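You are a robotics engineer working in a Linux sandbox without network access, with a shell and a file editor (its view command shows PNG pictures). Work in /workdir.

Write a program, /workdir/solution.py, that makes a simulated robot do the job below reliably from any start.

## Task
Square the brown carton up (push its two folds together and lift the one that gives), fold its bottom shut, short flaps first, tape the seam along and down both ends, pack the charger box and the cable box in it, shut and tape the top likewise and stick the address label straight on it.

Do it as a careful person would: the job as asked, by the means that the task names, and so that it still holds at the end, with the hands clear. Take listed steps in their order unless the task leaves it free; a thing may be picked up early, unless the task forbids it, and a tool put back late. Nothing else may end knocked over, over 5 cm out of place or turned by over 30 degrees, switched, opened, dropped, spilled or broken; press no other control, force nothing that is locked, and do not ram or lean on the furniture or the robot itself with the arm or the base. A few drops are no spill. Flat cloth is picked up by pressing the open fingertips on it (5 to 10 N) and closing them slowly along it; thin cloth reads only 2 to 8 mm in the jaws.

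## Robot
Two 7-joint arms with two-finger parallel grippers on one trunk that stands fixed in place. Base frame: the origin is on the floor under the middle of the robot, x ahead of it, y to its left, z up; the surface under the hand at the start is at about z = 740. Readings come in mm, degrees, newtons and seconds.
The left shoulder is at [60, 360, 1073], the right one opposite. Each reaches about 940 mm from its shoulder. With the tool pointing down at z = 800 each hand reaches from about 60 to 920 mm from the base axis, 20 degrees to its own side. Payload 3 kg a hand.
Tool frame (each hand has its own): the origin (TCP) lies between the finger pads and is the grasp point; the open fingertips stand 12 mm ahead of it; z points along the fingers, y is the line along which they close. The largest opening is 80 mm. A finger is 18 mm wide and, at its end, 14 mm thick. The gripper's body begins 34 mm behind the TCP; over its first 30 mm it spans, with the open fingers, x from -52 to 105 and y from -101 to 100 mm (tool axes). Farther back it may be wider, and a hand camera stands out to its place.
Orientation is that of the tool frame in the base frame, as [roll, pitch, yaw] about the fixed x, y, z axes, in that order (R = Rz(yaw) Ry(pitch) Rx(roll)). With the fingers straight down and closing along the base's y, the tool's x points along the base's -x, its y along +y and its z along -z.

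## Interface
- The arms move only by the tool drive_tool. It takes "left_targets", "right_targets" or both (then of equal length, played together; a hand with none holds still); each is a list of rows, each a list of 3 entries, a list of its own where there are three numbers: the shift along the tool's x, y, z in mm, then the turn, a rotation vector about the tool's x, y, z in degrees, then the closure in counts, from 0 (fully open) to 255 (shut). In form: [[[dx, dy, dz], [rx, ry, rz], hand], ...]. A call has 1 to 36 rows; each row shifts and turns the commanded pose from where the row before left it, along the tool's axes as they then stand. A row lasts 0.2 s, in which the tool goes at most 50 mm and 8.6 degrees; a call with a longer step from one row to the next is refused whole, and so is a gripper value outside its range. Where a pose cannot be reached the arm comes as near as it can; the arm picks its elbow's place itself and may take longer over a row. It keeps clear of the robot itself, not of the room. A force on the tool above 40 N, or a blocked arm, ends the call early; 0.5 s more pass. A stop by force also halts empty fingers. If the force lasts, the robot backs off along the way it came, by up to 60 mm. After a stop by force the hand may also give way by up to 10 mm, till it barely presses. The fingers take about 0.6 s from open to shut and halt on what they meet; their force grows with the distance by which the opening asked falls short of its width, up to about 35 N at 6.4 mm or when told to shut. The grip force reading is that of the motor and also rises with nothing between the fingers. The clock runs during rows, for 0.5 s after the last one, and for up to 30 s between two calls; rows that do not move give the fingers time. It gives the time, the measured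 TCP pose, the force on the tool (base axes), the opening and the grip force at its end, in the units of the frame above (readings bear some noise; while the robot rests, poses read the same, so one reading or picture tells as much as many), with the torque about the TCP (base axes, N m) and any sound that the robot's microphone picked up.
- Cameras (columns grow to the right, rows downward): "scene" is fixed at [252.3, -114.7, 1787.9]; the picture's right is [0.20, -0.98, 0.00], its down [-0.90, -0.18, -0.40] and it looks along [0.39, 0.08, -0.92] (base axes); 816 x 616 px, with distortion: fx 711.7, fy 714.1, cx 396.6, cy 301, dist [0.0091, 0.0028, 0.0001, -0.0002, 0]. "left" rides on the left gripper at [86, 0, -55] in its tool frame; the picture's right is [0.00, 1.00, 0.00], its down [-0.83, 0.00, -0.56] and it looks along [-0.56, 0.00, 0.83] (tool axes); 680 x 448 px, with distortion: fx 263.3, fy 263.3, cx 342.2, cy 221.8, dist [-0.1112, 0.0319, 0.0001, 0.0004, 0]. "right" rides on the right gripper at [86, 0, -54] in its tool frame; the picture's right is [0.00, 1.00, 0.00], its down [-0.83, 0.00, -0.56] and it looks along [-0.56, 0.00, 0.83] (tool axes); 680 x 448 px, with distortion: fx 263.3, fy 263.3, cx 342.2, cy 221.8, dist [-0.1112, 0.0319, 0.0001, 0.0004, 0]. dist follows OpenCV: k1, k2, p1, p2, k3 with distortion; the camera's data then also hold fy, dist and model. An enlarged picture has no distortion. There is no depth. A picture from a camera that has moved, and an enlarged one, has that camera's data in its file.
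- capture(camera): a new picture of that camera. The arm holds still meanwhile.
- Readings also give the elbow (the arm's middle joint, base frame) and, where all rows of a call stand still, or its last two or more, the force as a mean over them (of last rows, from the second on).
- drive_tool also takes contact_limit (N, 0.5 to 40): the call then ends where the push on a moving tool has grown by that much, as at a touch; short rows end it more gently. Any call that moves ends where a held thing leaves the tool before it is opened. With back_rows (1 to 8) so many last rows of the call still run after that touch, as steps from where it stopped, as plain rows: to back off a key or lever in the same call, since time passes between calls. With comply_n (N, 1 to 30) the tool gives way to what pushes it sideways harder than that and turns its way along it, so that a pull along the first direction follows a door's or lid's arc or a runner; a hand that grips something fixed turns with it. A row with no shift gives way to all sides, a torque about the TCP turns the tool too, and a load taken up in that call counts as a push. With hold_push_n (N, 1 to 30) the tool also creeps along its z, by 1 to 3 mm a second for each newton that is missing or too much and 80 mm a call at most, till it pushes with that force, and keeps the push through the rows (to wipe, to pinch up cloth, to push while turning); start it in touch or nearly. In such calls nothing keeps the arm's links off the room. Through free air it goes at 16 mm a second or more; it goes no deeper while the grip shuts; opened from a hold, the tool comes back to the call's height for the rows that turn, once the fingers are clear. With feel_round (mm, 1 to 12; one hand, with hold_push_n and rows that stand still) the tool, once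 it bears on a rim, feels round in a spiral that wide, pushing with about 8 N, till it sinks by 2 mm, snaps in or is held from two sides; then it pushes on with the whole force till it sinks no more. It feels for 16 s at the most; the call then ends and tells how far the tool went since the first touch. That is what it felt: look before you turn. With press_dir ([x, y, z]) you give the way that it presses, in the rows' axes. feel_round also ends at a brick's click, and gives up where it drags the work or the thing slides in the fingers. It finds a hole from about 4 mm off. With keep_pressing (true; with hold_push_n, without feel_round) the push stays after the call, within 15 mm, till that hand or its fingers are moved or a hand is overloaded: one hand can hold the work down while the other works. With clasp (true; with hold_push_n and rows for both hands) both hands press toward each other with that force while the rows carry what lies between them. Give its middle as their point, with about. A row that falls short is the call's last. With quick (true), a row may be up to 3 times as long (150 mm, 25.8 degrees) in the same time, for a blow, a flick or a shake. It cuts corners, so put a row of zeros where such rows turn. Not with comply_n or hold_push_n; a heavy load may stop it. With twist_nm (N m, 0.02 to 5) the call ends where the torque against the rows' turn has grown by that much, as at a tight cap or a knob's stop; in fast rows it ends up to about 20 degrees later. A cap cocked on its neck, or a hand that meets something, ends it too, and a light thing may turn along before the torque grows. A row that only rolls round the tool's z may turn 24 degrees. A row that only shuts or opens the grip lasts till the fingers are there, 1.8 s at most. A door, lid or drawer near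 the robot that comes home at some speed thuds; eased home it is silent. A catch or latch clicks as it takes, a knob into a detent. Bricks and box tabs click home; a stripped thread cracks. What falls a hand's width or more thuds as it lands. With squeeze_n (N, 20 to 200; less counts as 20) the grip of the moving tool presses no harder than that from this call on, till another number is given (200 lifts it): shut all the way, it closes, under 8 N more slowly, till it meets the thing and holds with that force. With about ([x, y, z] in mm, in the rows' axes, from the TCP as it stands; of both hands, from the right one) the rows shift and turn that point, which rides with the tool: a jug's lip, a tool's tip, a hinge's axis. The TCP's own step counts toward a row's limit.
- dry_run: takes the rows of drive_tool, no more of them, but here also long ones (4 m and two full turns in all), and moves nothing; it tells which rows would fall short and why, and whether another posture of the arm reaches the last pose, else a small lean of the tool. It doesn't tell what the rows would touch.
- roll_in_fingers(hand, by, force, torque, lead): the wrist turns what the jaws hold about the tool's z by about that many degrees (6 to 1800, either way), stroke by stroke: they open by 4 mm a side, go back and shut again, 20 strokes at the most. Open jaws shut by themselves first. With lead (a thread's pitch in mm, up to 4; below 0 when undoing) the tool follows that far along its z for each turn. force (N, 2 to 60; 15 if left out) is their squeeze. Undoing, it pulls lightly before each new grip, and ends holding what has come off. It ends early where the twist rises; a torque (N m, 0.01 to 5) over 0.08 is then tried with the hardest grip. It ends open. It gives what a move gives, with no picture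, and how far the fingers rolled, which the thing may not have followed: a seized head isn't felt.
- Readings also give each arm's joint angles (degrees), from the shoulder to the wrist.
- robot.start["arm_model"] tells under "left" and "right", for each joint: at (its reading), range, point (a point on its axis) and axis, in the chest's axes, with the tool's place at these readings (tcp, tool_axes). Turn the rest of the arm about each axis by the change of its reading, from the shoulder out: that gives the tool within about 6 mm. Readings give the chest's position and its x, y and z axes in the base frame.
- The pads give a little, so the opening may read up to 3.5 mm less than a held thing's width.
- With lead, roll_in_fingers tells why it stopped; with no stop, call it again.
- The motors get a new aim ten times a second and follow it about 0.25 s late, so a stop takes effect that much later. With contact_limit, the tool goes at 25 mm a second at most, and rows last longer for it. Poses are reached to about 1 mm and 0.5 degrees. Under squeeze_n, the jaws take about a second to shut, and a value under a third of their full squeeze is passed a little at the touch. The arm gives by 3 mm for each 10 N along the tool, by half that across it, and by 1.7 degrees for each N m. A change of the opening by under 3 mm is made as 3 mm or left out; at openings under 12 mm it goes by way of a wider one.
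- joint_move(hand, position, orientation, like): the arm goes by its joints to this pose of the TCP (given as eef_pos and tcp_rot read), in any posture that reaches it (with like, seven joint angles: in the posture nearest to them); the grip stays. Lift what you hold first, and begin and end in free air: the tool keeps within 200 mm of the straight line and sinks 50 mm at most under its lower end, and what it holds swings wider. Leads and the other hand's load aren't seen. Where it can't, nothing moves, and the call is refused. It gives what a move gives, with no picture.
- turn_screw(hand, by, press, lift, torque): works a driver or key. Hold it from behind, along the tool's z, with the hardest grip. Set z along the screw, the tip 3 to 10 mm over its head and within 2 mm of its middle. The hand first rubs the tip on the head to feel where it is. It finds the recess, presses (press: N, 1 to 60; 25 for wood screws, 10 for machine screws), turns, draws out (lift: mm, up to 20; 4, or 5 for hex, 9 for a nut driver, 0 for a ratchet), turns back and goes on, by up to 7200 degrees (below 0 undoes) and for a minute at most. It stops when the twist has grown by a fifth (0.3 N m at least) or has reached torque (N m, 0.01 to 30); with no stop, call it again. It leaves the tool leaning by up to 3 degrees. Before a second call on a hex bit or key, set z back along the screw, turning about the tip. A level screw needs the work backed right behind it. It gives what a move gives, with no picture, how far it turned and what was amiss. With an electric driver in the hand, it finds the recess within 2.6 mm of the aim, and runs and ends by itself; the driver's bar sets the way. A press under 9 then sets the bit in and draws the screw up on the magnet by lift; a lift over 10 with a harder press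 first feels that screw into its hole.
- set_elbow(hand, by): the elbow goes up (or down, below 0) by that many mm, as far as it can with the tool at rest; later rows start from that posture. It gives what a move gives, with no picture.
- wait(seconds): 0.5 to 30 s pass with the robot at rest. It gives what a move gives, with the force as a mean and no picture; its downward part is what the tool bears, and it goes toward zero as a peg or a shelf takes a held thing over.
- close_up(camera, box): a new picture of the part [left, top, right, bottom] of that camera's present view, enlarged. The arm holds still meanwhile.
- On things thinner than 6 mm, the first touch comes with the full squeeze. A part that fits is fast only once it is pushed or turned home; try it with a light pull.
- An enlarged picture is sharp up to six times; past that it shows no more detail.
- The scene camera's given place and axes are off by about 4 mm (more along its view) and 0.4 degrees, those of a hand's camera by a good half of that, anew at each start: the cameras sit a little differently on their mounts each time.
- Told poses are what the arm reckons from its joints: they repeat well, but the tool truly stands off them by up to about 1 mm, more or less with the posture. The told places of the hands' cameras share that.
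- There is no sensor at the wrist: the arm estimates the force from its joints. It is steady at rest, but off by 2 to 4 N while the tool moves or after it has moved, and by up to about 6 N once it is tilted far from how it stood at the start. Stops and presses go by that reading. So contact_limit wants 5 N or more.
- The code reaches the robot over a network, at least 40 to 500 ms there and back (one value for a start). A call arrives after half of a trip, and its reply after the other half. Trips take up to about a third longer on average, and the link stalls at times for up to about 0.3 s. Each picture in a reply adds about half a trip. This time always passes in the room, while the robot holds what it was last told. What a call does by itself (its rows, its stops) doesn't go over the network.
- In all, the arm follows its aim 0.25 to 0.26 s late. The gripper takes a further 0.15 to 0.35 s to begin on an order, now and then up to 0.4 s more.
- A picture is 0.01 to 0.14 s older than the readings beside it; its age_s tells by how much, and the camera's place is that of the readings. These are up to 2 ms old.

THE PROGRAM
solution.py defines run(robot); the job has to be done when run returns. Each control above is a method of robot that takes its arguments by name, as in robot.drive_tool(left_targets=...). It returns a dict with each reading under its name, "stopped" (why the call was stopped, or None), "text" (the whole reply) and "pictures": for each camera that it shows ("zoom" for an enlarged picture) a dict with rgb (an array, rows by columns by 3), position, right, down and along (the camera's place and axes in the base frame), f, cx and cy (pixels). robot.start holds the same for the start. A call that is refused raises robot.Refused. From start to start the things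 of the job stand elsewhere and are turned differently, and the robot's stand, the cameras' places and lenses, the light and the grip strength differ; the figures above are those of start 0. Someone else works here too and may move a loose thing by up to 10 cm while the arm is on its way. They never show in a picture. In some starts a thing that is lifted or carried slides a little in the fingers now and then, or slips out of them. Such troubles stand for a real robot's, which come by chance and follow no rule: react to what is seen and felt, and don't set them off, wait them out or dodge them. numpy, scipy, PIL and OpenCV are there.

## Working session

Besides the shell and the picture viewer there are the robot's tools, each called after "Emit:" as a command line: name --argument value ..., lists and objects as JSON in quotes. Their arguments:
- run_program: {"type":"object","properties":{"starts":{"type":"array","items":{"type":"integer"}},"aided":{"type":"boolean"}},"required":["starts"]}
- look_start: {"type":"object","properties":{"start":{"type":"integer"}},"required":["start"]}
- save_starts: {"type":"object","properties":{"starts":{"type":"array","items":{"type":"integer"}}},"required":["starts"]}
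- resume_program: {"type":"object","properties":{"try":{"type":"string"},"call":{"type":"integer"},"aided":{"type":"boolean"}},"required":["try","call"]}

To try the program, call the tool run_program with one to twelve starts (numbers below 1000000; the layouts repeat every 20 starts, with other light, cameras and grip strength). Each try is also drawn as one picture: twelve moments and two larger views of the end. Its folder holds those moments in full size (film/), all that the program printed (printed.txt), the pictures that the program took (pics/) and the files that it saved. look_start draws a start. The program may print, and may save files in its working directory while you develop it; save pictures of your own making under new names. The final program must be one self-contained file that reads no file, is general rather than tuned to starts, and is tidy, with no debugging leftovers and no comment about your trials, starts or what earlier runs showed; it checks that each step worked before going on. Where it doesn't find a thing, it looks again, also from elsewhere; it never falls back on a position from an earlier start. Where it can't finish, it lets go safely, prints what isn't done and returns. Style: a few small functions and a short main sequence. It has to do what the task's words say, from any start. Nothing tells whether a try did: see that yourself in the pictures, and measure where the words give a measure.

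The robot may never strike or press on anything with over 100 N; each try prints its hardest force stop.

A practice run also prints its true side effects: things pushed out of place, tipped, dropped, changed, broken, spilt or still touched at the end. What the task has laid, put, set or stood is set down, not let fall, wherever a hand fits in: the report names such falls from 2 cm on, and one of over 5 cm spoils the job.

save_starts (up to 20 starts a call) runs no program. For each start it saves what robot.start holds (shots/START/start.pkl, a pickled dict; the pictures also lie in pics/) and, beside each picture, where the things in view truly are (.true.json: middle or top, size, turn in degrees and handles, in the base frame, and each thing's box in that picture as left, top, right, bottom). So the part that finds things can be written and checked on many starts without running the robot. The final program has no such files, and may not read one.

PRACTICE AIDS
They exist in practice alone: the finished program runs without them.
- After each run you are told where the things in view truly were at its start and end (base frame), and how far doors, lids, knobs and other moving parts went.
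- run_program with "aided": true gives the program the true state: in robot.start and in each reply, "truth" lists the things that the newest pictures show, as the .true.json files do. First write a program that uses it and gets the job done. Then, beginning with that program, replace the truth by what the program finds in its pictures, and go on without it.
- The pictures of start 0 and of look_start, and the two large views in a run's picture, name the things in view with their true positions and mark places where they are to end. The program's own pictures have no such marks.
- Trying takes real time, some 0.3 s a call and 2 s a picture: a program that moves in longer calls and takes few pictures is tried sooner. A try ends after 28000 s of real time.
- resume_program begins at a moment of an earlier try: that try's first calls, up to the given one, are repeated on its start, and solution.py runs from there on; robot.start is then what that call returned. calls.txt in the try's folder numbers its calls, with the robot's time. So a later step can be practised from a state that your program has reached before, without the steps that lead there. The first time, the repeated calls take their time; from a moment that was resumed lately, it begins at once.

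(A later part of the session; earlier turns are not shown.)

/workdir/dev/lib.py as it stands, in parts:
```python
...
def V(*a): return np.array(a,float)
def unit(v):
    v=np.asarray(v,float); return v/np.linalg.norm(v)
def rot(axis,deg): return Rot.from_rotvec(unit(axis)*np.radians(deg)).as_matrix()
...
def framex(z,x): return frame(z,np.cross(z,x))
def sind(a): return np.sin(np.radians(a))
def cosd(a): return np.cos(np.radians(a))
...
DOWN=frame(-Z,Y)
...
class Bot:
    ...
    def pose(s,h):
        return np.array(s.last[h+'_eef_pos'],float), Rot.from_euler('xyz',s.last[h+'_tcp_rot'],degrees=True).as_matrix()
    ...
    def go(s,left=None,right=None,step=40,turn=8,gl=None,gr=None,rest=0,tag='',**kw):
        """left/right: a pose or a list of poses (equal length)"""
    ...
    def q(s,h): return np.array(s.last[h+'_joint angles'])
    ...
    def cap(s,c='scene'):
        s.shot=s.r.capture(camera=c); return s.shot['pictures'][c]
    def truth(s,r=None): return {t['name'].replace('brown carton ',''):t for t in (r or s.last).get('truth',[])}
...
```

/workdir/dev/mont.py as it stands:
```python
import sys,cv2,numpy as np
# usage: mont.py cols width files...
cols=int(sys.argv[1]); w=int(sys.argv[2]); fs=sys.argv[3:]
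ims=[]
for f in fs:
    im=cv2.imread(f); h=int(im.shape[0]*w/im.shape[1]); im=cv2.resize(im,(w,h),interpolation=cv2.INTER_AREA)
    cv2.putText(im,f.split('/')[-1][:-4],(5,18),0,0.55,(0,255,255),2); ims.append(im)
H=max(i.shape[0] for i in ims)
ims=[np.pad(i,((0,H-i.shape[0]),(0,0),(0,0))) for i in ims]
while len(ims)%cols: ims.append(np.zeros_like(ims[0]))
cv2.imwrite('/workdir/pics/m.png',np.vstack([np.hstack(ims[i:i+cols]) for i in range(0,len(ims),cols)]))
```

View /workdir/pics/m.png

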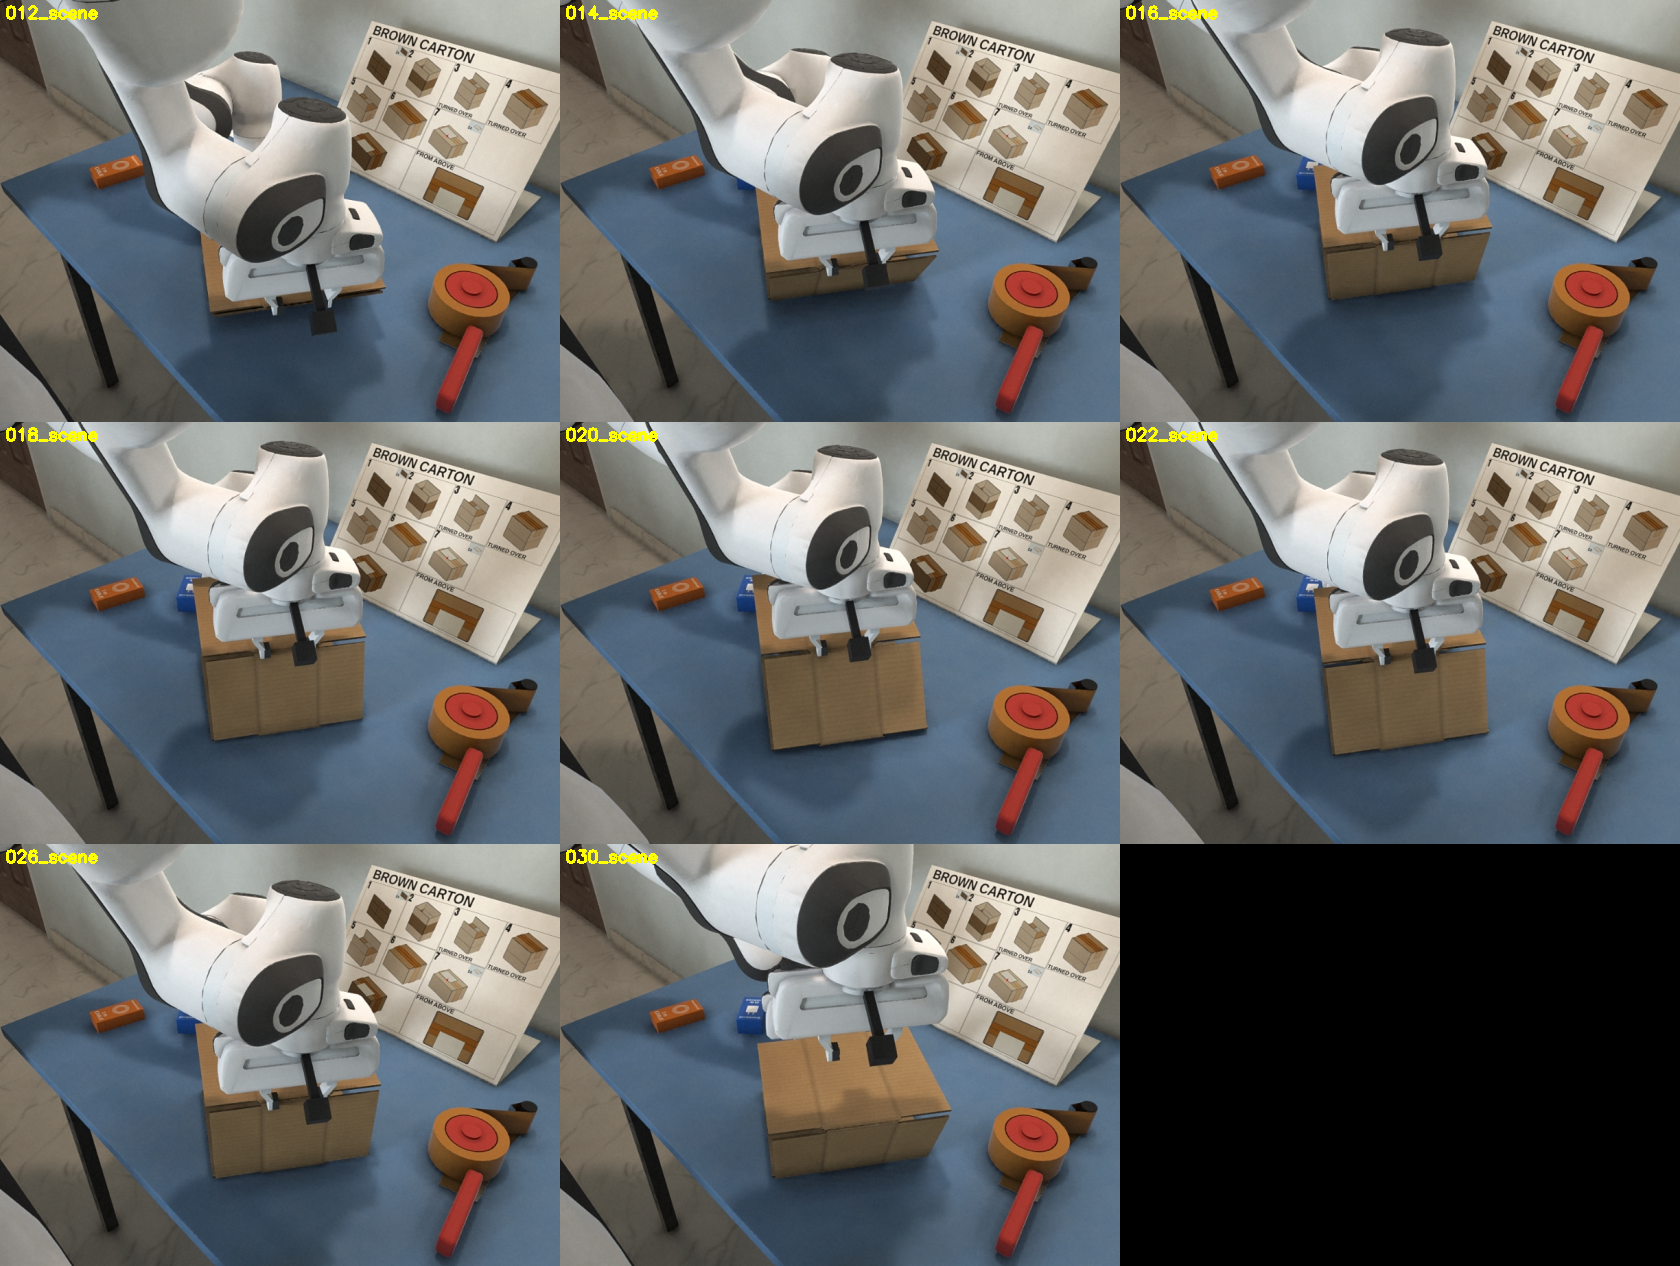

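```bash
cd /workdir
cat > dev/e2.py <<'E'
ROLLER=V(-192,-35.5,0)
def gun_pose(P,travel,normal,alpha):
    """tool pose with the roller's centre at P"""
    gx=-cosd(alpha)*travel-sind(alpha)*normal; gy=-sind(alpha)*travel+cosd(alpha)*normal
    R=np.column_stack([-gx,gy,np.cross(-gx,gy)])
    return P-R@ROLLER,R
def run(robot):
    b=Bot(robot)
    g=V(651,-476,740); gx=V(cosd(14),sind(14),0); gy=np.cross(Z,gx)
    P=g-50*gx-16*gy+27*Z; R=framex(-Z,-gx)
    b.go(right=(P+Z*100,R),gr=50,left=(V(560,-60,850),DOWN),gl=0)
    b.go(right=(P,R),step=20,rest=1)
    b.cap('right')
    b.go(gr=0,rest=3,tag='grip'); print(b.last['right_grip_force'])
    b.go(right=(P+Z*150,R),step=15,rest=3,tag='lift'); print(b.last['right_torque'])
    b.cap('right'); print(b.truth(b.shot).get('red tape gun'))
    b.go(right=gun_pose(V(620,-230,900),-X,Z,45),step=25,turn=6,rest=3); print(b.last['right_torque'],b.q('right'))
    b.cap('right'); print(b.truth(b.shot).get('red tape gun'))
    b.cap()
    b.go(left=(V(560,-110,760),DOWN),contact_limit=12,step=10)
    b.go(left=(b.cmd['left'][0]-Z*5,DOWN),rest=2)
    b.go(right=gun_pose(V(620,-230,790),-X,Z,45),step=25,rest=2)
    b.go(right=gun_pose(V(620,-230,745),-X,Z,45),step=4,contact_limit=5); print(b.last['right_torque'])
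    b.cap(); print(b.truth(b.shot).get('red tape gun'))
E
cat dev/lib.py dev/e2.py > solution.py
```

```text
(no output)
```

Emit:
run_program --starts '[9]' --aided true

```text
start 9: the program ran to its end; ended at 23 s after 14 calls; force stops 0; side effects: pc carton left is still touched; pc gun is still touched; picture: runs/013_start9/film.png
truly, at the start (base frame, mm): brown carton middle [564.0, -154.0, 742.0], turned -123.0 degrees; charger box middle [603.0, 125.0, 758.0], turned 133.0 degrees; brown carton inside top [527.0, -130.0, 813.0], turned -123.0 degrees; cable box middle [490.0, 240.0, 753.0], turned -102.0 degrees; address label middle [748.0, 83.0, 815.0], turned -93.0 degrees; brown carton back wall middle [489.0, -271.0, 751.0], turned to 178.0 degrees (shut 90.0, open 0.0); brown carton back bottom flap middle [416.0, -225.0, 751.0], turned to 0.0 degrees (shut 90.0, open 0.0); brown carton right wall middle [473.0, -297.0, 744.0], turned to 2.0 degrees (shut 90.0, open 0.0); brown carton left wall middle [581.0, -128.0, 748.0], turned to 2.0 degrees (shut 90.0, open 0.0); brown carton right bottom flap middle [403.0, -252.0, 744.0], turned to -0.0 degrees (shut 90.0, open 0.0); brown carton front bottom flap middle [492.0, -107.0, 742.0], turned to 0.0 degrees (shut 90.0, open 0.0); brown carton back top flap middle [562.0, -318.0, 751.0], turned to 0.0 degrees (shut 90.0, open 0.0); brown carton left bottom flap middle [511.0, -84.0, 748.0], turned to 0.0 degrees (shut 90.0, open 0.0); brown carton right top flap middle [542.0, -341.0, 744.0], turned to -0.0 degrees (shut 90.0, open 0.0); brown carton front top flap middle [637.0, -200.0, 742.0], turned to 0.0 degrees (shut 90.0, open 0.0); brown carton left top flap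 middle [650.0, -173.0, 748.0], turned to 0.0 degrees (shut 90.0, open 0.0)
truly, at the end (base frame, mm): brown carton middle [565.0, -154.0, 742.0], turned -123.0 degrees; charger box middle [603.0, 125.0, 758.0], turned 133.0 degrees; brown carton inside top [527.0, -130.0, 813.0], turned -123.0 degrees; cable box middle [490.0, 240.0, 753.0], turned -102.0 degrees; address label middle [748.0, 83.0, 815.0], turned -93.0 degrees; brown carton left wall middle [581.0, -129.0, 748.0], turned to 2.0 degrees (shut 90.0, open 0.0); brown carton left bottom flap middle [511.0, -84.0, 748.0], turned to 0.0 degrees (shut 90.0, open 0.0); brown carton front bottom flap middle [492.0, -108.0, 742.0], turned to 0.2 degrees (shut 90.0, open 0.0); red tape gun middle [561.0, -238.0, 933.0], turned -4.0 degrees; brown carton left top flap middle [650.0, -173.0, 748.0], turned to 0.0 degrees (shut 90.0, open 0.0); brown carton front top flap middle [637.0, -201.0, 742.0], turned to 0.0 degrees (shut 90.0, open 0.0); brown carton back wall middle [489.0, -272.0, 751.0], turned to 178.0 degrees (shut 90.0, open 0.0); brown carton back bottom flap middle [416.0, -225.0, 751.0], turned to 0.0 degrees (shut 90.0, open 0.0); brown carton right wall middle [473.0, -298.0, 744.0], turned to 2.0 degrees (shut 90.0, open 0.0); brown carton back top flap middle [562.0, -319.0, 751.0], turned to 0.0 degrees (shut 90.0, open 0.0); brown carton right bottom flap middle [404.0, -253.0, 744.0], turned to 0.0 degrees (shut 90.0, open 0.0)
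truly, parts that move: brown carton back wall turns from 90 (shut) to 0 (open) degrees: 178 at the start, 178 to 178 on the way, 178 at the end; brown carton back bottom flap turns from 90 (shut) to 0 (open) degrees: 0 at the start, 0 to 0 on the way, 0 at the end; brown carton right wall turns from 90 (shut) to 0 (open) degrees: 2 at the start, 2 to 2 on the way, 2 at the end; brown carton left wall turns from 90 (shut) to 0 (open) degrees: 2 at the start, 2 to 2 on the way, 2 at the end; brown carton right bottom flap turns from 90 (shut) to 0 (open) degrees: -0 at the start, -0 to -0 on the way, 0 at the end; brown carton front bottom flap turns from 90 (shut) to 0 (open) degrees: 0 at the start, 0 to 0.2 on the way, 0.2 at the end; brown carton back top flap turns from 90 (shut) to 0 (open) degrees: 0 at the start, 0 to 0 on the way, 0 at the end; brown carton left bottom flap turns from 90 (shut) to 0 (open) degrees: 0 at the start, 0 to 0 on the way, 0 at the end
 t2.6 L [559.6 -59.9 849.3] e[-0.4  0.1 -0.7]/0.1 F[-0.9  0.2  0.4] o0.0 R [ 605.6 -504.4  866.8] e[-0.8 -0.8 -0.2]/0.1 F[-0.4  1.4 -0.7] o49.9
 t4.4 R [ 606.  -504.2  767.1] e[-0.4 -0.6  0.1]/0.2 F[ 0.5 -0.8  0. ] o49.9
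grip t6.2 R [ 605.9 -504.2  767.1] e[-0.5 -0.6  0.1]/0.2 F[ 1.  -1.5 -0.2] o21.8
35.0
lift t9.4 R [ 605.6 -503.9  917.1] e[-0.8 -0.3  0.1]/0.1 F[-0.9  0.3 -4.4] o21.8
[-0.2, 0.26, -0.05]
{'name': 'red tape gun', 'centre': [650.0, -475.0, 919.0], 'size': [307.0, 125.0, 58.0], 'yaw': 14.0, 'tilt': 0, 'foot_top_z': [889.0, 949.0], 'handles': [[564.0, -515.0, 919.0]]}
 t14.3 R [ 509.3 -230.9 1060.7] e[-0.  -0.9 -0.2]/0.3 F[-0.3 -1.6 -3.2] o21.8
[0.13, 0.13, 0.05] [-12.5   3.7   1.4 138.6  81.4  96.8  -7.7]
{'name': 'red tape gun', 'centre': [557.0, -232.0, 1038.0], 'size': [307.0, 125.0, 58.0], 'yaw': 0.0, 'tilt': 90, 'foot_top_z': [885.0, 1191.0], 'handles': [[479.0, -233.0, 1092.0]]}
 t19.1 L [ 560.6 -109.6  761.8] e[0.6 0.4 1.8]/0.2 F[-1.1  1.3  3.9] o0.0
 t20.2 L [ 560.7 -109.7  761.5] e[0.7 0.3 6.5]/0.2 F[-1.9  4.4 12.4] o0.0
 t22.2 R [ 511.3 -232.6  954.6] e[ 2.  -2.6  3.7]/1.9 F[ 4.  -7.2  8. ] o22.1
   !! stopped in row 2 (right hand): the force on the tool changed by as much as was asked; the commanded pose now lies on the row's line, as far along as the tool got
 t23.1 R [ 511.6 -233.1  953.7] e[0. 0. 0.]/0.0 F[ 1.4 -2.6 -2.9] o21.8
[0.01, -0.04, 0.05]
{'name': 'red tape gun', 'centre': [561.0, -238.0, 933.0], 'size': [307.0, 125.0, 58.0], 'yaw': -4.0, 'tilt': 88, 'foot_top_z': [782.0, 1084.0], 'handles': [[481.0, -232.0, 984.0]]}
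```

```bash
cd /workdir; python3 dev/mont.py 2 700 $(ls runs/013_start9/pics/*.png | tail -4)
```

```text
(no output)
```

View /workdir/pics/m.png

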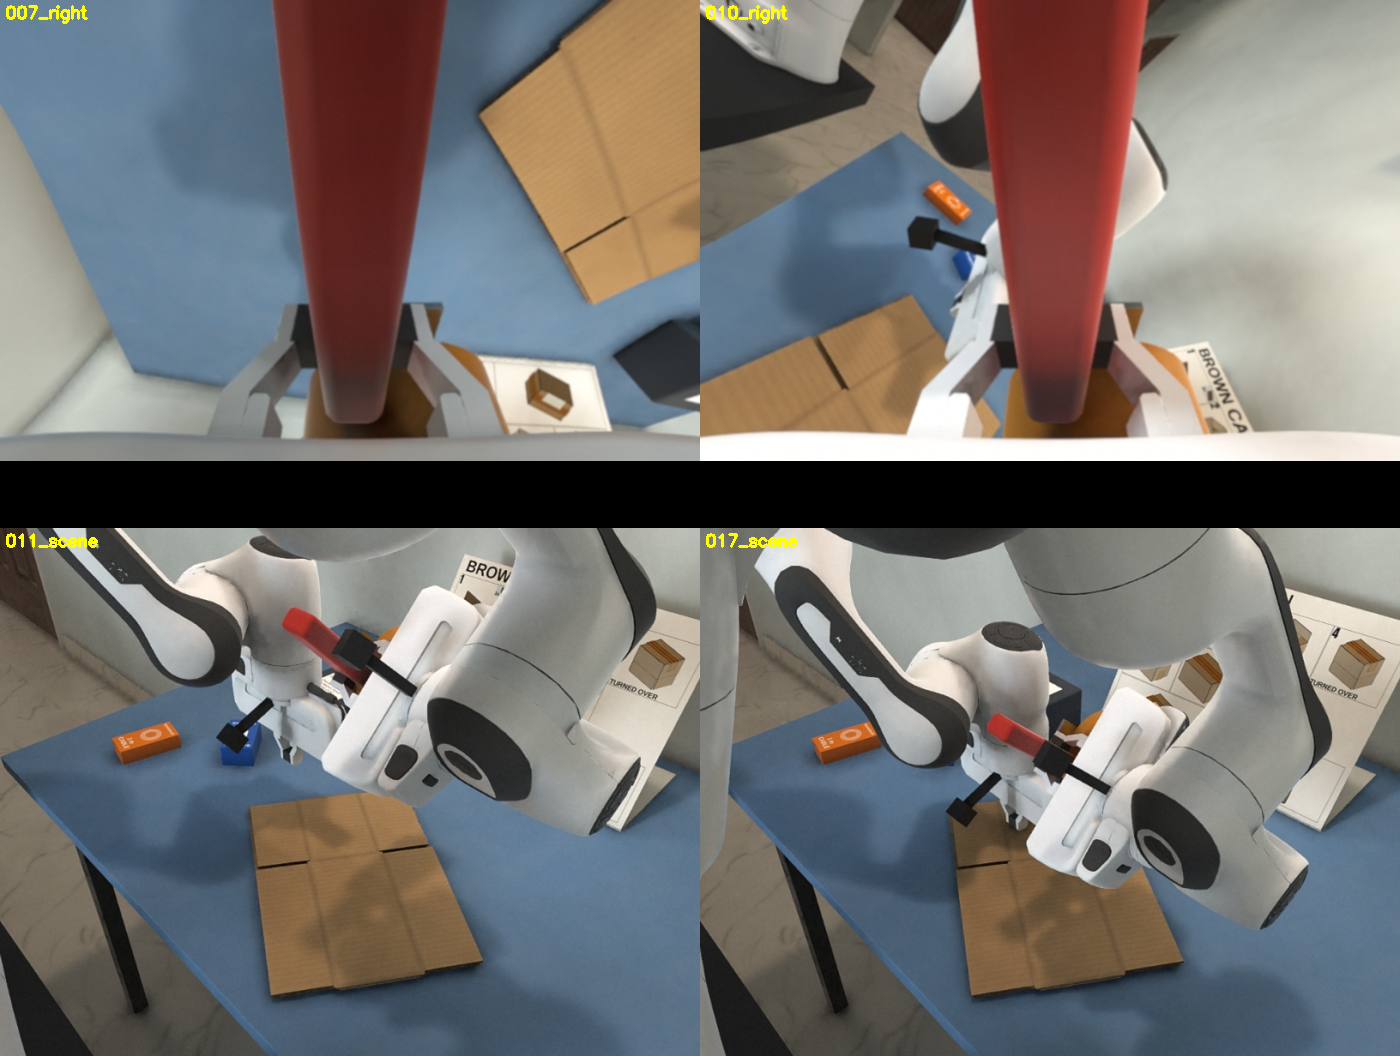

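```bash
cd /workdir; cat >> dev/lib.py <<'E'
ROLLER=V(-192,-35.5,0)
def gun_pose(P,travel,normal,alpha):
    """tool pose with the roller's centre at P"""
    gx=-cosd(alpha)*travel-sind(alpha)*normal; gy=-sind(alpha)*travel+cosd(alpha)*normal
    R=np.column_stack([-gx,gy,np.cross(-gx,gy)])
    return P-R@ROLLER,R
CAMT=np.column_stack([[0,1,0],unit([-0.83,0,-0.56]),unit([-0.56,0,0.83])])
def zoom(b,h,P,w):
    p,R=b.pose(h); c=p+R@np.array([86,0,-55])
    q=(R@CAMT).T@(np.array(P)-c); u=342+263*q[0]/q[2]; v=222+263*q[1]/q[2]
    u=np.clip(u,w,680-w); v=np.clip(v,w*.66,448-w*.66)
    b.shot=b.r.close_up(camera=h, box=[int(u-w),int(v-w*.66),int(u+w),int(v+w*.66)])
    return b.shot['pictures']['zoom']
E
cat > dev/e2.py <<'E'
def run(robot):
    b=Bot(robot)
    g=V(651,-476,740); gx=V(cosd(14),sind(14),0); gy=np.cross(Z,gx)
    P=g-50*gx-16*gy+27*Z; R=framex(-Z,-gx)
    b.quiet=True
    b.go(right=(P+Z*100,R),gr=50,left=(V(550,-10,860),framex(V(0,-.5,-.86),Y)@rot(Y,0)))
    b.go(left=(V(550,-30,850),framex(V(0,-.35,-.86),Y)@rot(Y,0)))
    b.go(right=(P,R),step=20,rest=1)
    b.go(gr=0,rest=3,tag='grip')
    b.go(right=(P+Z*150,R),step=15,rest=3,tag='lift')
    y=-230
    b.go(right=gun_pose(V(610,y,900),-X,Z,45),step=25,turn=6,rest=3)
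    b.go(right=gun_pose(V(610,y,780),-X,Z,45),step=25,rest=2)
    b.quiet=False
    b.go(right=gun_pose(V(610,y,745),-X,Z,45),step=4,contact_limit=5)
    z=(b.cmd['right'][0]+b.cmd['right'][1]@ROLLER)[2]; print(z)
    def at(x,dz,al,**k):
        b.go(right=gun_pose(V(x,y,z+dz),-X,Z,al),step=5,turn=3,rest=2,tag=f'{x} {dz} {al}',**k); print('    T',b.last['right_torque'])
        zoom(b,'left',V(560,y,770),110)
    at(610,-8,45); at(580,-8,45); at(540,-8,45); at(540,15,45); at(510,30,45); at(510,30,100); at(510,30,140);at(490,40,140)
E
cat dev/lib.py dev/e2.py > solution.py
```

```text
(no output)
```

Emit:
run_program --starts '[9]' --aided true

```text
start 9: the program ran to its end; ended at 48 s after 25 calls; force stops 0; side effects: pc gun is still touched; picture: runs/014_start9/film.png
truly, at the start (base frame, mm): brown carton middle [564.0, -154.0, 742.0], turned -123.0 degrees; charger box middle [603.0, 125.0, 758.0], turned 133.0 degrees; brown carton inside top [527.0, -130.0, 813.0], turned -123.0 degrees; cable box middle [490.0, 240.0, 753.0], turned -102.0 degrees; address label middle [748.0, 83.0, 815.0], turned -93.0 degrees; brown carton back wall middle [489.0, -271.0, 751.0], turned to 178.0 degrees (shut 90.0, open 0.0); brown carton back bottom flap middle [416.0, -225.0, 751.0], turned to 0.0 degrees (shut 90.0, open 0.0); brown carton right wall middle [473.0, -297.0, 744.0], turned to 2.0 degrees (shut 90.0, open 0.0); brown carton left wall middle [581.0, -128.0, 748.0], turned to 2.0 degrees (shut 90.0, open 0.0); brown carton right bottom flap middle [403.0, -252.0, 744.0], turned to -0.0 degrees (shut 90.0, open 0.0); brown carton front bottom flap middle [492.0, -107.0, 742.0], turned to 0.0 degrees (shut 90.0, open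 0.0); brown carton back top flap middle [562.0, -318.0, 751.0], turned to 0.0 degrees (shut 90.0, open 0.0); brown carton left bottom flap middle [511.0, -84.0, 748.0], turned to 0.0 degrees (shut 90.0, open 0.0); brown carton right top flap middle [542.0, -341.0, 744.0], turned to -0.0 degrees (shut 90.0, open 0.0); brown carton front top flap middle [637.0, -200.0, 742.0], turned to 0.0 degrees (shut 90.0, open 0.0); brown carton left top flap middle [650.0, -173.0, 748.0], turned to 0.0 degrees (shut 90.0, open 0.0)
truly, at the end (base frame, mm): brown carton middle [564.0, -154.0, 742.0], turned -123.0 degrees; charger box middle [603.0, 125.0, 758.0], turned 133.0 degrees; brown carton inside top [527.0, -130.0, 813.0], turned -123.0 degrees; cable box middle [490.0, 240.0, 753.0], turned -102.0 degrees; address label middle [748.0, 83.0, 815.0], turned -93.0 degrees; red tape gun middle [633.0, -232.0, 851.0], turned 180.0 degrees; brown carton left bottom flap middle [511.0, -84.0, 748.0], turned to 0.0 degrees (shut 90.0, open 0.0); brown carton left wall middle [581.0, -128.0, 748.0], turned to 2.0 degrees (shut 90.0, open 0.0); brown carton front bottom flap middle [492.0, -107.0, 742.0], turned to 0.0 degrees (shut 90.0, open 0.0); brown carton front top flap middle [637.0, -200.0, 742.0], turned to 0.1 degrees (shut 90.0, open 0.0); brown carton left top flap middle [650.0, -173.0, 748.0], turned to 0.3 degrees (shut 90.0, open 0.0); brown carton back top flap middle [562.0, -318.0, 750.0], turned to 0.5 degrees (shut 90.0, open 0.0); brown carton right top flap middle [542.0, -341.0, 744.0], turned to -0.0 degrees (shut 90.0, open 0.0); brown carton back wall middle [489.0, -271.0, 751.0], turned to 178.0 degrees (shut 90.0, open 0.0); brown carton right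 wall middle [473.0, -297.0, 744.0], turned to 2.0 degrees (shut 90.0, open 0.0); brown carton back bottom flap middle [416.0, -225.0, 751.0], turned to 0.0 degrees (shut 90.0, open 0.0)
truly, parts that move: brown carton back wall turns from 90 (shut) to 0 (open) degrees: 178 at the start, 178 to 178 on the way, 178 at the end; brown carton back bottom flap turns from 90 (shut) to 0 (open) degrees: 0 at the start, 0 to 0 on the way, 0 at the end; brown carton right wall turns from 90 (shut) to 0 (open) degrees: 2 at the start, 2 to 2 on the way, 2 at the end; brown carton left wall turns from 90 (shut) to 0 (open) degrees: 2 at the start, 2 to 2 on the way, 2 at the end; brown carton right bottom flap turns from 90 (shut) to 0 (open) degrees: -0 at the start, -0 to -0 on the way, -0 at the end; brown carton front bottom flap turns from 90 (shut) to 0 (open) degrees: 0 at the start, 0 to 0 on the way, 0 at the end; brown carton back top flap turns from 90 (shut) to 0 (open) degrees: 0 at the start, 0 to 0.6 on the way, 0.5 at the end; brown carton left bottom flap turns from 90 (shut) to 0 (open) degrees: 0 at the start, 0 to 0 on the way, 0 at the end
   !! stopped in row 8 (right hand): the force on the tool changed by as much as was asked; the commanded pose now lies on the row's line, as far along as the tool got
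 t19.4 R [ 499.9 -230.   920.4] e[0. 0. 0.]/0.0 F[ 0.5 -1.2 -2.2] o21.8
760.8972118479685
610 -8 45 t20.8 R [ 498.6 -229.5  917. ] e[-0.7  0.5  3.2]/1.8 F[-1.  -1.7 10. ] o22.1
    T [-0.26, -1.23, 0.07]
580 -8 45 t23.1 R [ 469.7 -229.6  917. ] e[0.4 0.4 3.2]/1.6 F[ 1.6 -2.5  5.4] o22.1
    T [0.15, -0.98, 0.18]
540 -8 45 t25.7 R [ 429.9 -229.3  917. ] e[0.6 0.7 3.2]/1.7 F[ 1.1 -4.   6.5] o22.1
    T [0.02, -1.04, 0.14]
540 15 45 t27.8 R [ 429.2 -229.5  937.8] e[-0.1  0.5  1. ]/0.8 F[-0.2 -1.6 -3.7] o21.8
    T [0.12, 0.0, 0.02]
510 30 45 t30.2 R [ 399.8 -229.6  952.7] e[0.5 0.4 0.9]/0.8 F[ 1.6 -2.3 -2.8] o21.8
    T [0.18, 0.13, 0.17]
510 30 100 t39.2 R [ 579.4 -230.4  972.8] e[ 1.1 -0.4 -1. ]/0.6 F[ 0.6 -1.4 -3. ] o21.8
    T [0.05, -0.22, 0.13]
510 30 140 t45.7 R [ 679.5 -230.9  884.4] e[-0.4 -0.9 -2.7]/0.6 F[ 0.2 -2.  -1.9] o21.8
    T [-0.13, -0.2, 0.18]
490 40 140 t47.7 R [ 659.7 -230.5  894.9] e[-0.2 -0.5 -2.2]/1.0 F[-0.2 -3.  -3.3] o21.8
    T [0.1, -0.24, 0.05]
```

```bash
cd /workdir; python3 dev/mont.py 3 600 $(ls runs/014_start9/pics/*zoom.png)
```

```text
(no output)
```

View /workdir/pics/m.png

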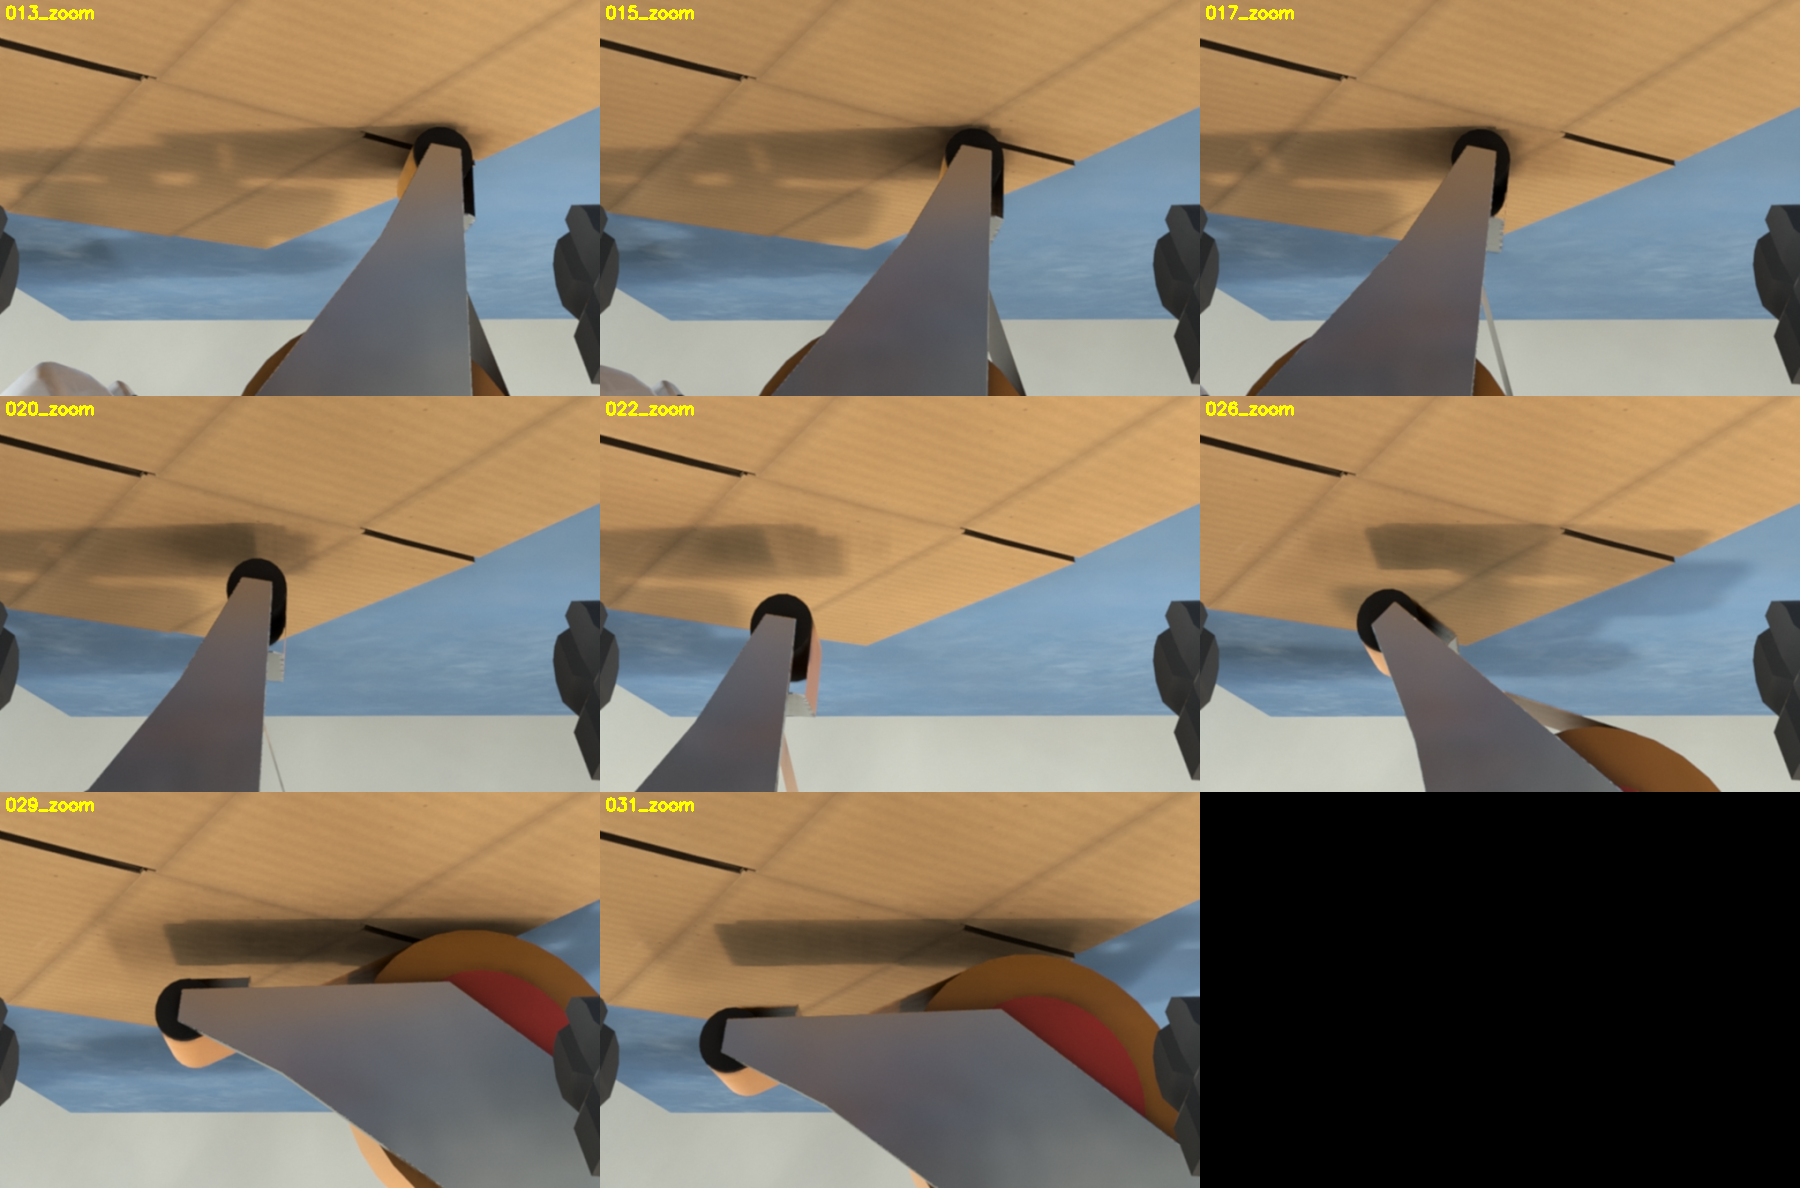

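```bash
cd /workdir; cat > dev/e2.py <<'E'
def run(robot):
    b=Bot(robot)
    y=-200
    for al,x in ((45,600),(90,600),(122,600),(133,625)):
        b.quiet=True
        b.go(right=gun_pose(V(x,y,800),-X,Z,al),step=25,turn=6,rest=2)
        b.go(right=gun_pose(V(x,y,772),-X,Z,al),step=25,turn=6,rest=2)
        b.go(right=gun_pose(V(x,y,745),-X,Z,al),step=4,contact_limit=5)
        z=(b.cmd['right'][0]+b.cmd['right'][1]@ROLLER)[2]; print(al,z)
        b.quiet=False
        def at(x,dz,al,**k):
            b.go(right=gun_pose(V(x,y,z+dz),-X,Z,al),step=5,turn=3,rest=4,tag=f'{x} {dz} {al}',**k)
        at(x,-13,al); zoom(b,'left',V(590,y,770),130); at(x-40,-13,al); at(x-45,15,al);  zoom(b,'left',V(590,y,770),130)
E
cat dev/lib.py dev/e2.py > solution.py; head -9 runs/014_start9/calls.txt
```

```text
1 3.0 s drive_tool
2 4.0 s drive_tool
3 5.7 s drive_tool
4 7.5 s drive_tool
5 10.7 s drive_tool
6 15.4 s drive_tool
7 17.4 s drive_tool
8 19.4 s drive_tool
9 20.8 s drive_tool
```

Emit:
resume_program --try "014_start9" --call 6

```text
start 9: the program ran to its end; ended at 66 s after 32 calls; force stops 0; side effects: pc gun is still touched; picture: runs/015_start9/film.png
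truly, at the start (base frame, mm): brown carton middle [564.0, -154.0, 742.0], turned -123.0 degrees; charger box middle [603.0, 125.0, 758.0], turned 133.0 degrees; brown carton inside top [527.0, -130.0, 813.0], turned -123.0 degrees; cable box middle [490.0, 240.0, 753.0], turned -102.0 degrees; address label middle [748.0, 83.0, 815.0], turned -93.0 degrees; brown carton back wall middle [489.0, -271.0, 751.0], turned to 178.0 degrees (shut 90.0, open 0.0); brown carton back bottom flap middle [416.0, -225.0, 751.0], turned to 0.0 degrees (shut 90.0, open 0.0); brown carton right wall middle [473.0, -297.0, 744.0], turned to 2.0 degrees (shut 90.0, open 0.0); brown carton left wall middle [581.0, -128.0, 748.0], turned to 2.0 degrees (shut 90.0, open 0.0); brown carton right bottom flap middle [403.0, -252.0, 744.0], turned to -0.0 degrees (shut 90.0, open 0.0); brown carton front bottom flap middle [492.0, -107.0, 742.0], turned to 0.0 degrees (shut 90.0, open 0.0); brown carton back top flap middle [562.0, -318.0, 751.0], turned to 0.0 degrees (shut 90.0, open 0.0); brown carton left bottom flap middle [511.0, -84.0, 748.0], turned to 0.0 degrees (shut 90.0, open 0.0); brown carton right top flap middle [542.0, -341.0, 744.0], turned to -0.0 degrees (shut 90.0, open 0.0); brown carton front top flap middle [637.0, -200.0, 742.0], turned to 0.0 degrees (shut 90.0, open 0.0); brown carton left top flap middle [650.0, -173.0, 748.0], turned to 0.0 degrees (shut 90.0, open 0.0)
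truly, at the end (base frame, mm): brown carton middle [548.0, -159.0, 742.0], turned -117.0 degrees; charger box middle [603.0, 125.0, 758.0], turned 133.0 degrees; brown carton inside top [508.0, -139.0, 813.0], turned -117.0 degrees; cable box middle [490.0, 240.0, 753.0], turned -102.0 degrees; address label middle [748.0, 83.0, 815.0], turned -93.0 degrees; red tape gun middle [716.0, -201.0, 847.0], turned -179.0 degrees; brown carton left bottom flap middle [488.0, -95.0, 748.0], turned to 0.0 degrees (shut 90.0, open 0.0); brown carton left wall middle [562.0, -132.0, 748.0], turned to 2.0 degrees (shut 90.0, open 0.0); brown carton front bottom flap middle [471.0, -120.0, 742.0], turned to 0.0 degrees (shut 90.0, open 0.0); brown carton left top flap middle [635.0, -170.0, 748.0], turned to 0.4 degrees (shut 90.0, open 0.0); brown carton front top flap middle [625.0, -198.0, 742.0], turned to -0.0 degrees (shut 90.0, open 0.0); leaflet middle [962.0, -200.0, 873.0], turned -88.0 degrees; brown carton back top flap middle [561.0, -323.0, 750.0], turned to 0.1 degrees (shut 90.0, open 0.0); label feeder middle [774.0, 82.0, 777.0], turned -93.0 degrees; brown carton back bottom flap middle [407.0, -244.0, 751.0], turned to 0.0 degrees (shut 90.0, open 0.0); brown carton back wall middle [484.0, -284.0, 751.0], turned to 178.0 degrees (shut 90.0, open 0.0)
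truly, parts that move: brown carton back wall turns from 90 (shut) to 0 (open) degrees: 178 at the start, 178 to 178 on the way, 178 at the end; brown carton back bottom flap turns from 90 (shut) to 0 (open) degrees: 0 at the start, 0 to 0 on the way, 0 at the end; brown carton right wall turns from 90 (shut) to 0 (open) degrees: 2 at the start, 2 to 2 on the way, 2 at the end; brown carton left wall turns from 90 (shut) to 0 (open) degrees: 2 at the start, 2 to 2 on the way, 2 at the end; brown carton right bottom flap turns from 90 (shut) to 0 (open) degrees: -0 at the start, -0 to -0 on the way, -0 at the end; brown carton front bottom flap turns from 90 (shut) to 0 (open) degrees: 0 at the start, 0 to 0 on the way, 0 at the end; brown carton back top flap turns from 90 (shut) to 0 (open) degrees: 0 at the start, 0 to 0.1 on the way, 0.1 at the end; brown carton left bottom flap turns from 90 (shut) to 0 (open) degrees: 0 at the start, 0 to 0 on the way, 0 at the end
   !! stopped in row 6 (right hand): the force on the tool changed by as much as was asked; the commanded pose now lies on the row's line, as far along as the tool got
45 760.794322547111
600 -13 45 t22.4 R [ 489.3 -199.8  912. ] e[-0.   0.2  3.3]/1.9 F[ 0.2 -0.9  9.8] o22.4
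560 -13 45 t25.4 R [ 450.4 -200.   911.4] e[1.1 0.  2.7]/1.9 F[ 0.3 -2.2  5.8] o22.7
555 15 45 t28.0 R [ 445.  -200.2  936.8] e[ 0.7 -0.2  0.1]/0.6 F[-0.3 -1.1 -3.7] o21.8
   !! stopped in row 4 (right hand): the force on the tool changed by as much as was asked; the commanded pose now lies on the row's line, as far along as the tool got
90 762.6420845718242
600 -13 90 t35.2 R [ 636.9 -198.3  953.2] e[ 1.4  1.7 11.6]/0.4 F[ 2.5 -0.6 26.6] o22.1
560 -13 90 t38.3 R [ 597.4 -199.1  953.2] e[ 1.9  0.9 11.6]/0.4 F[ 4.  0. 29.] o21.8
555 15 90 t40.9 R [ 590.3 -200.7  969.7] e[-0.2 -0.7  0.1]/0.3 F[ 1.  -1.3 -4.2] o21.8
   !! stopped in row 5 (right hand): the force on the tool changed by as much as was asked; the commanded pose now lies on the row's line, as far along as the tool got
122 763.0104259762711
600 -13 122 t48.0 R [ 731.6 -200.2  897.4] e[-0.3 -0.2  3.4]/1.4 F[-0.4 -3.2  8.5] o22.7
560 -13 122 t51.0 R [ 692.2 -200.1  896.8] e[ 0.3 -0.1  2.8]/1.4 F[ 2.3 -2.   6. ] o22.7
555 15 122 t53.6 R [ 686.5 -200.6  921.4] e[-0.4 -0.6 -0.6]/0.5 F[ 0.1 -1.  -4.1] o21.8
   !! stopped in row 4 (right hand): the force on the tool changed by as much as was asked; the commanded pose now lies on the row's line, as far along as the tool got
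133 763.2981268118303
625 -13 133 t60.1 R [ 782.9 -199.1  872.5] e[1.  0.9 6. ]/1.6 F[ 1.1 -3.8 12.8] o22.1
585 -13 133 t63.2 R [ 744.7 -199.3  875. ] e[2.8 0.7 8.5]/1.1 F[ 7.1 -3.9 15. ] o22.1
580 15 133 t65.7 R [ 736.7 -199.5  894. ] e[-0.2  0.5 -0.5]/0.1 F[ 0.4 -2.6 -3.3] o21.8
```

```bash
cd /workdir; d=$(ls -d runs/* | tail -1); python3 dev/mont.py 4 480 $(ls $d/pics/*zoom.png)
```

```text
(no output)
```

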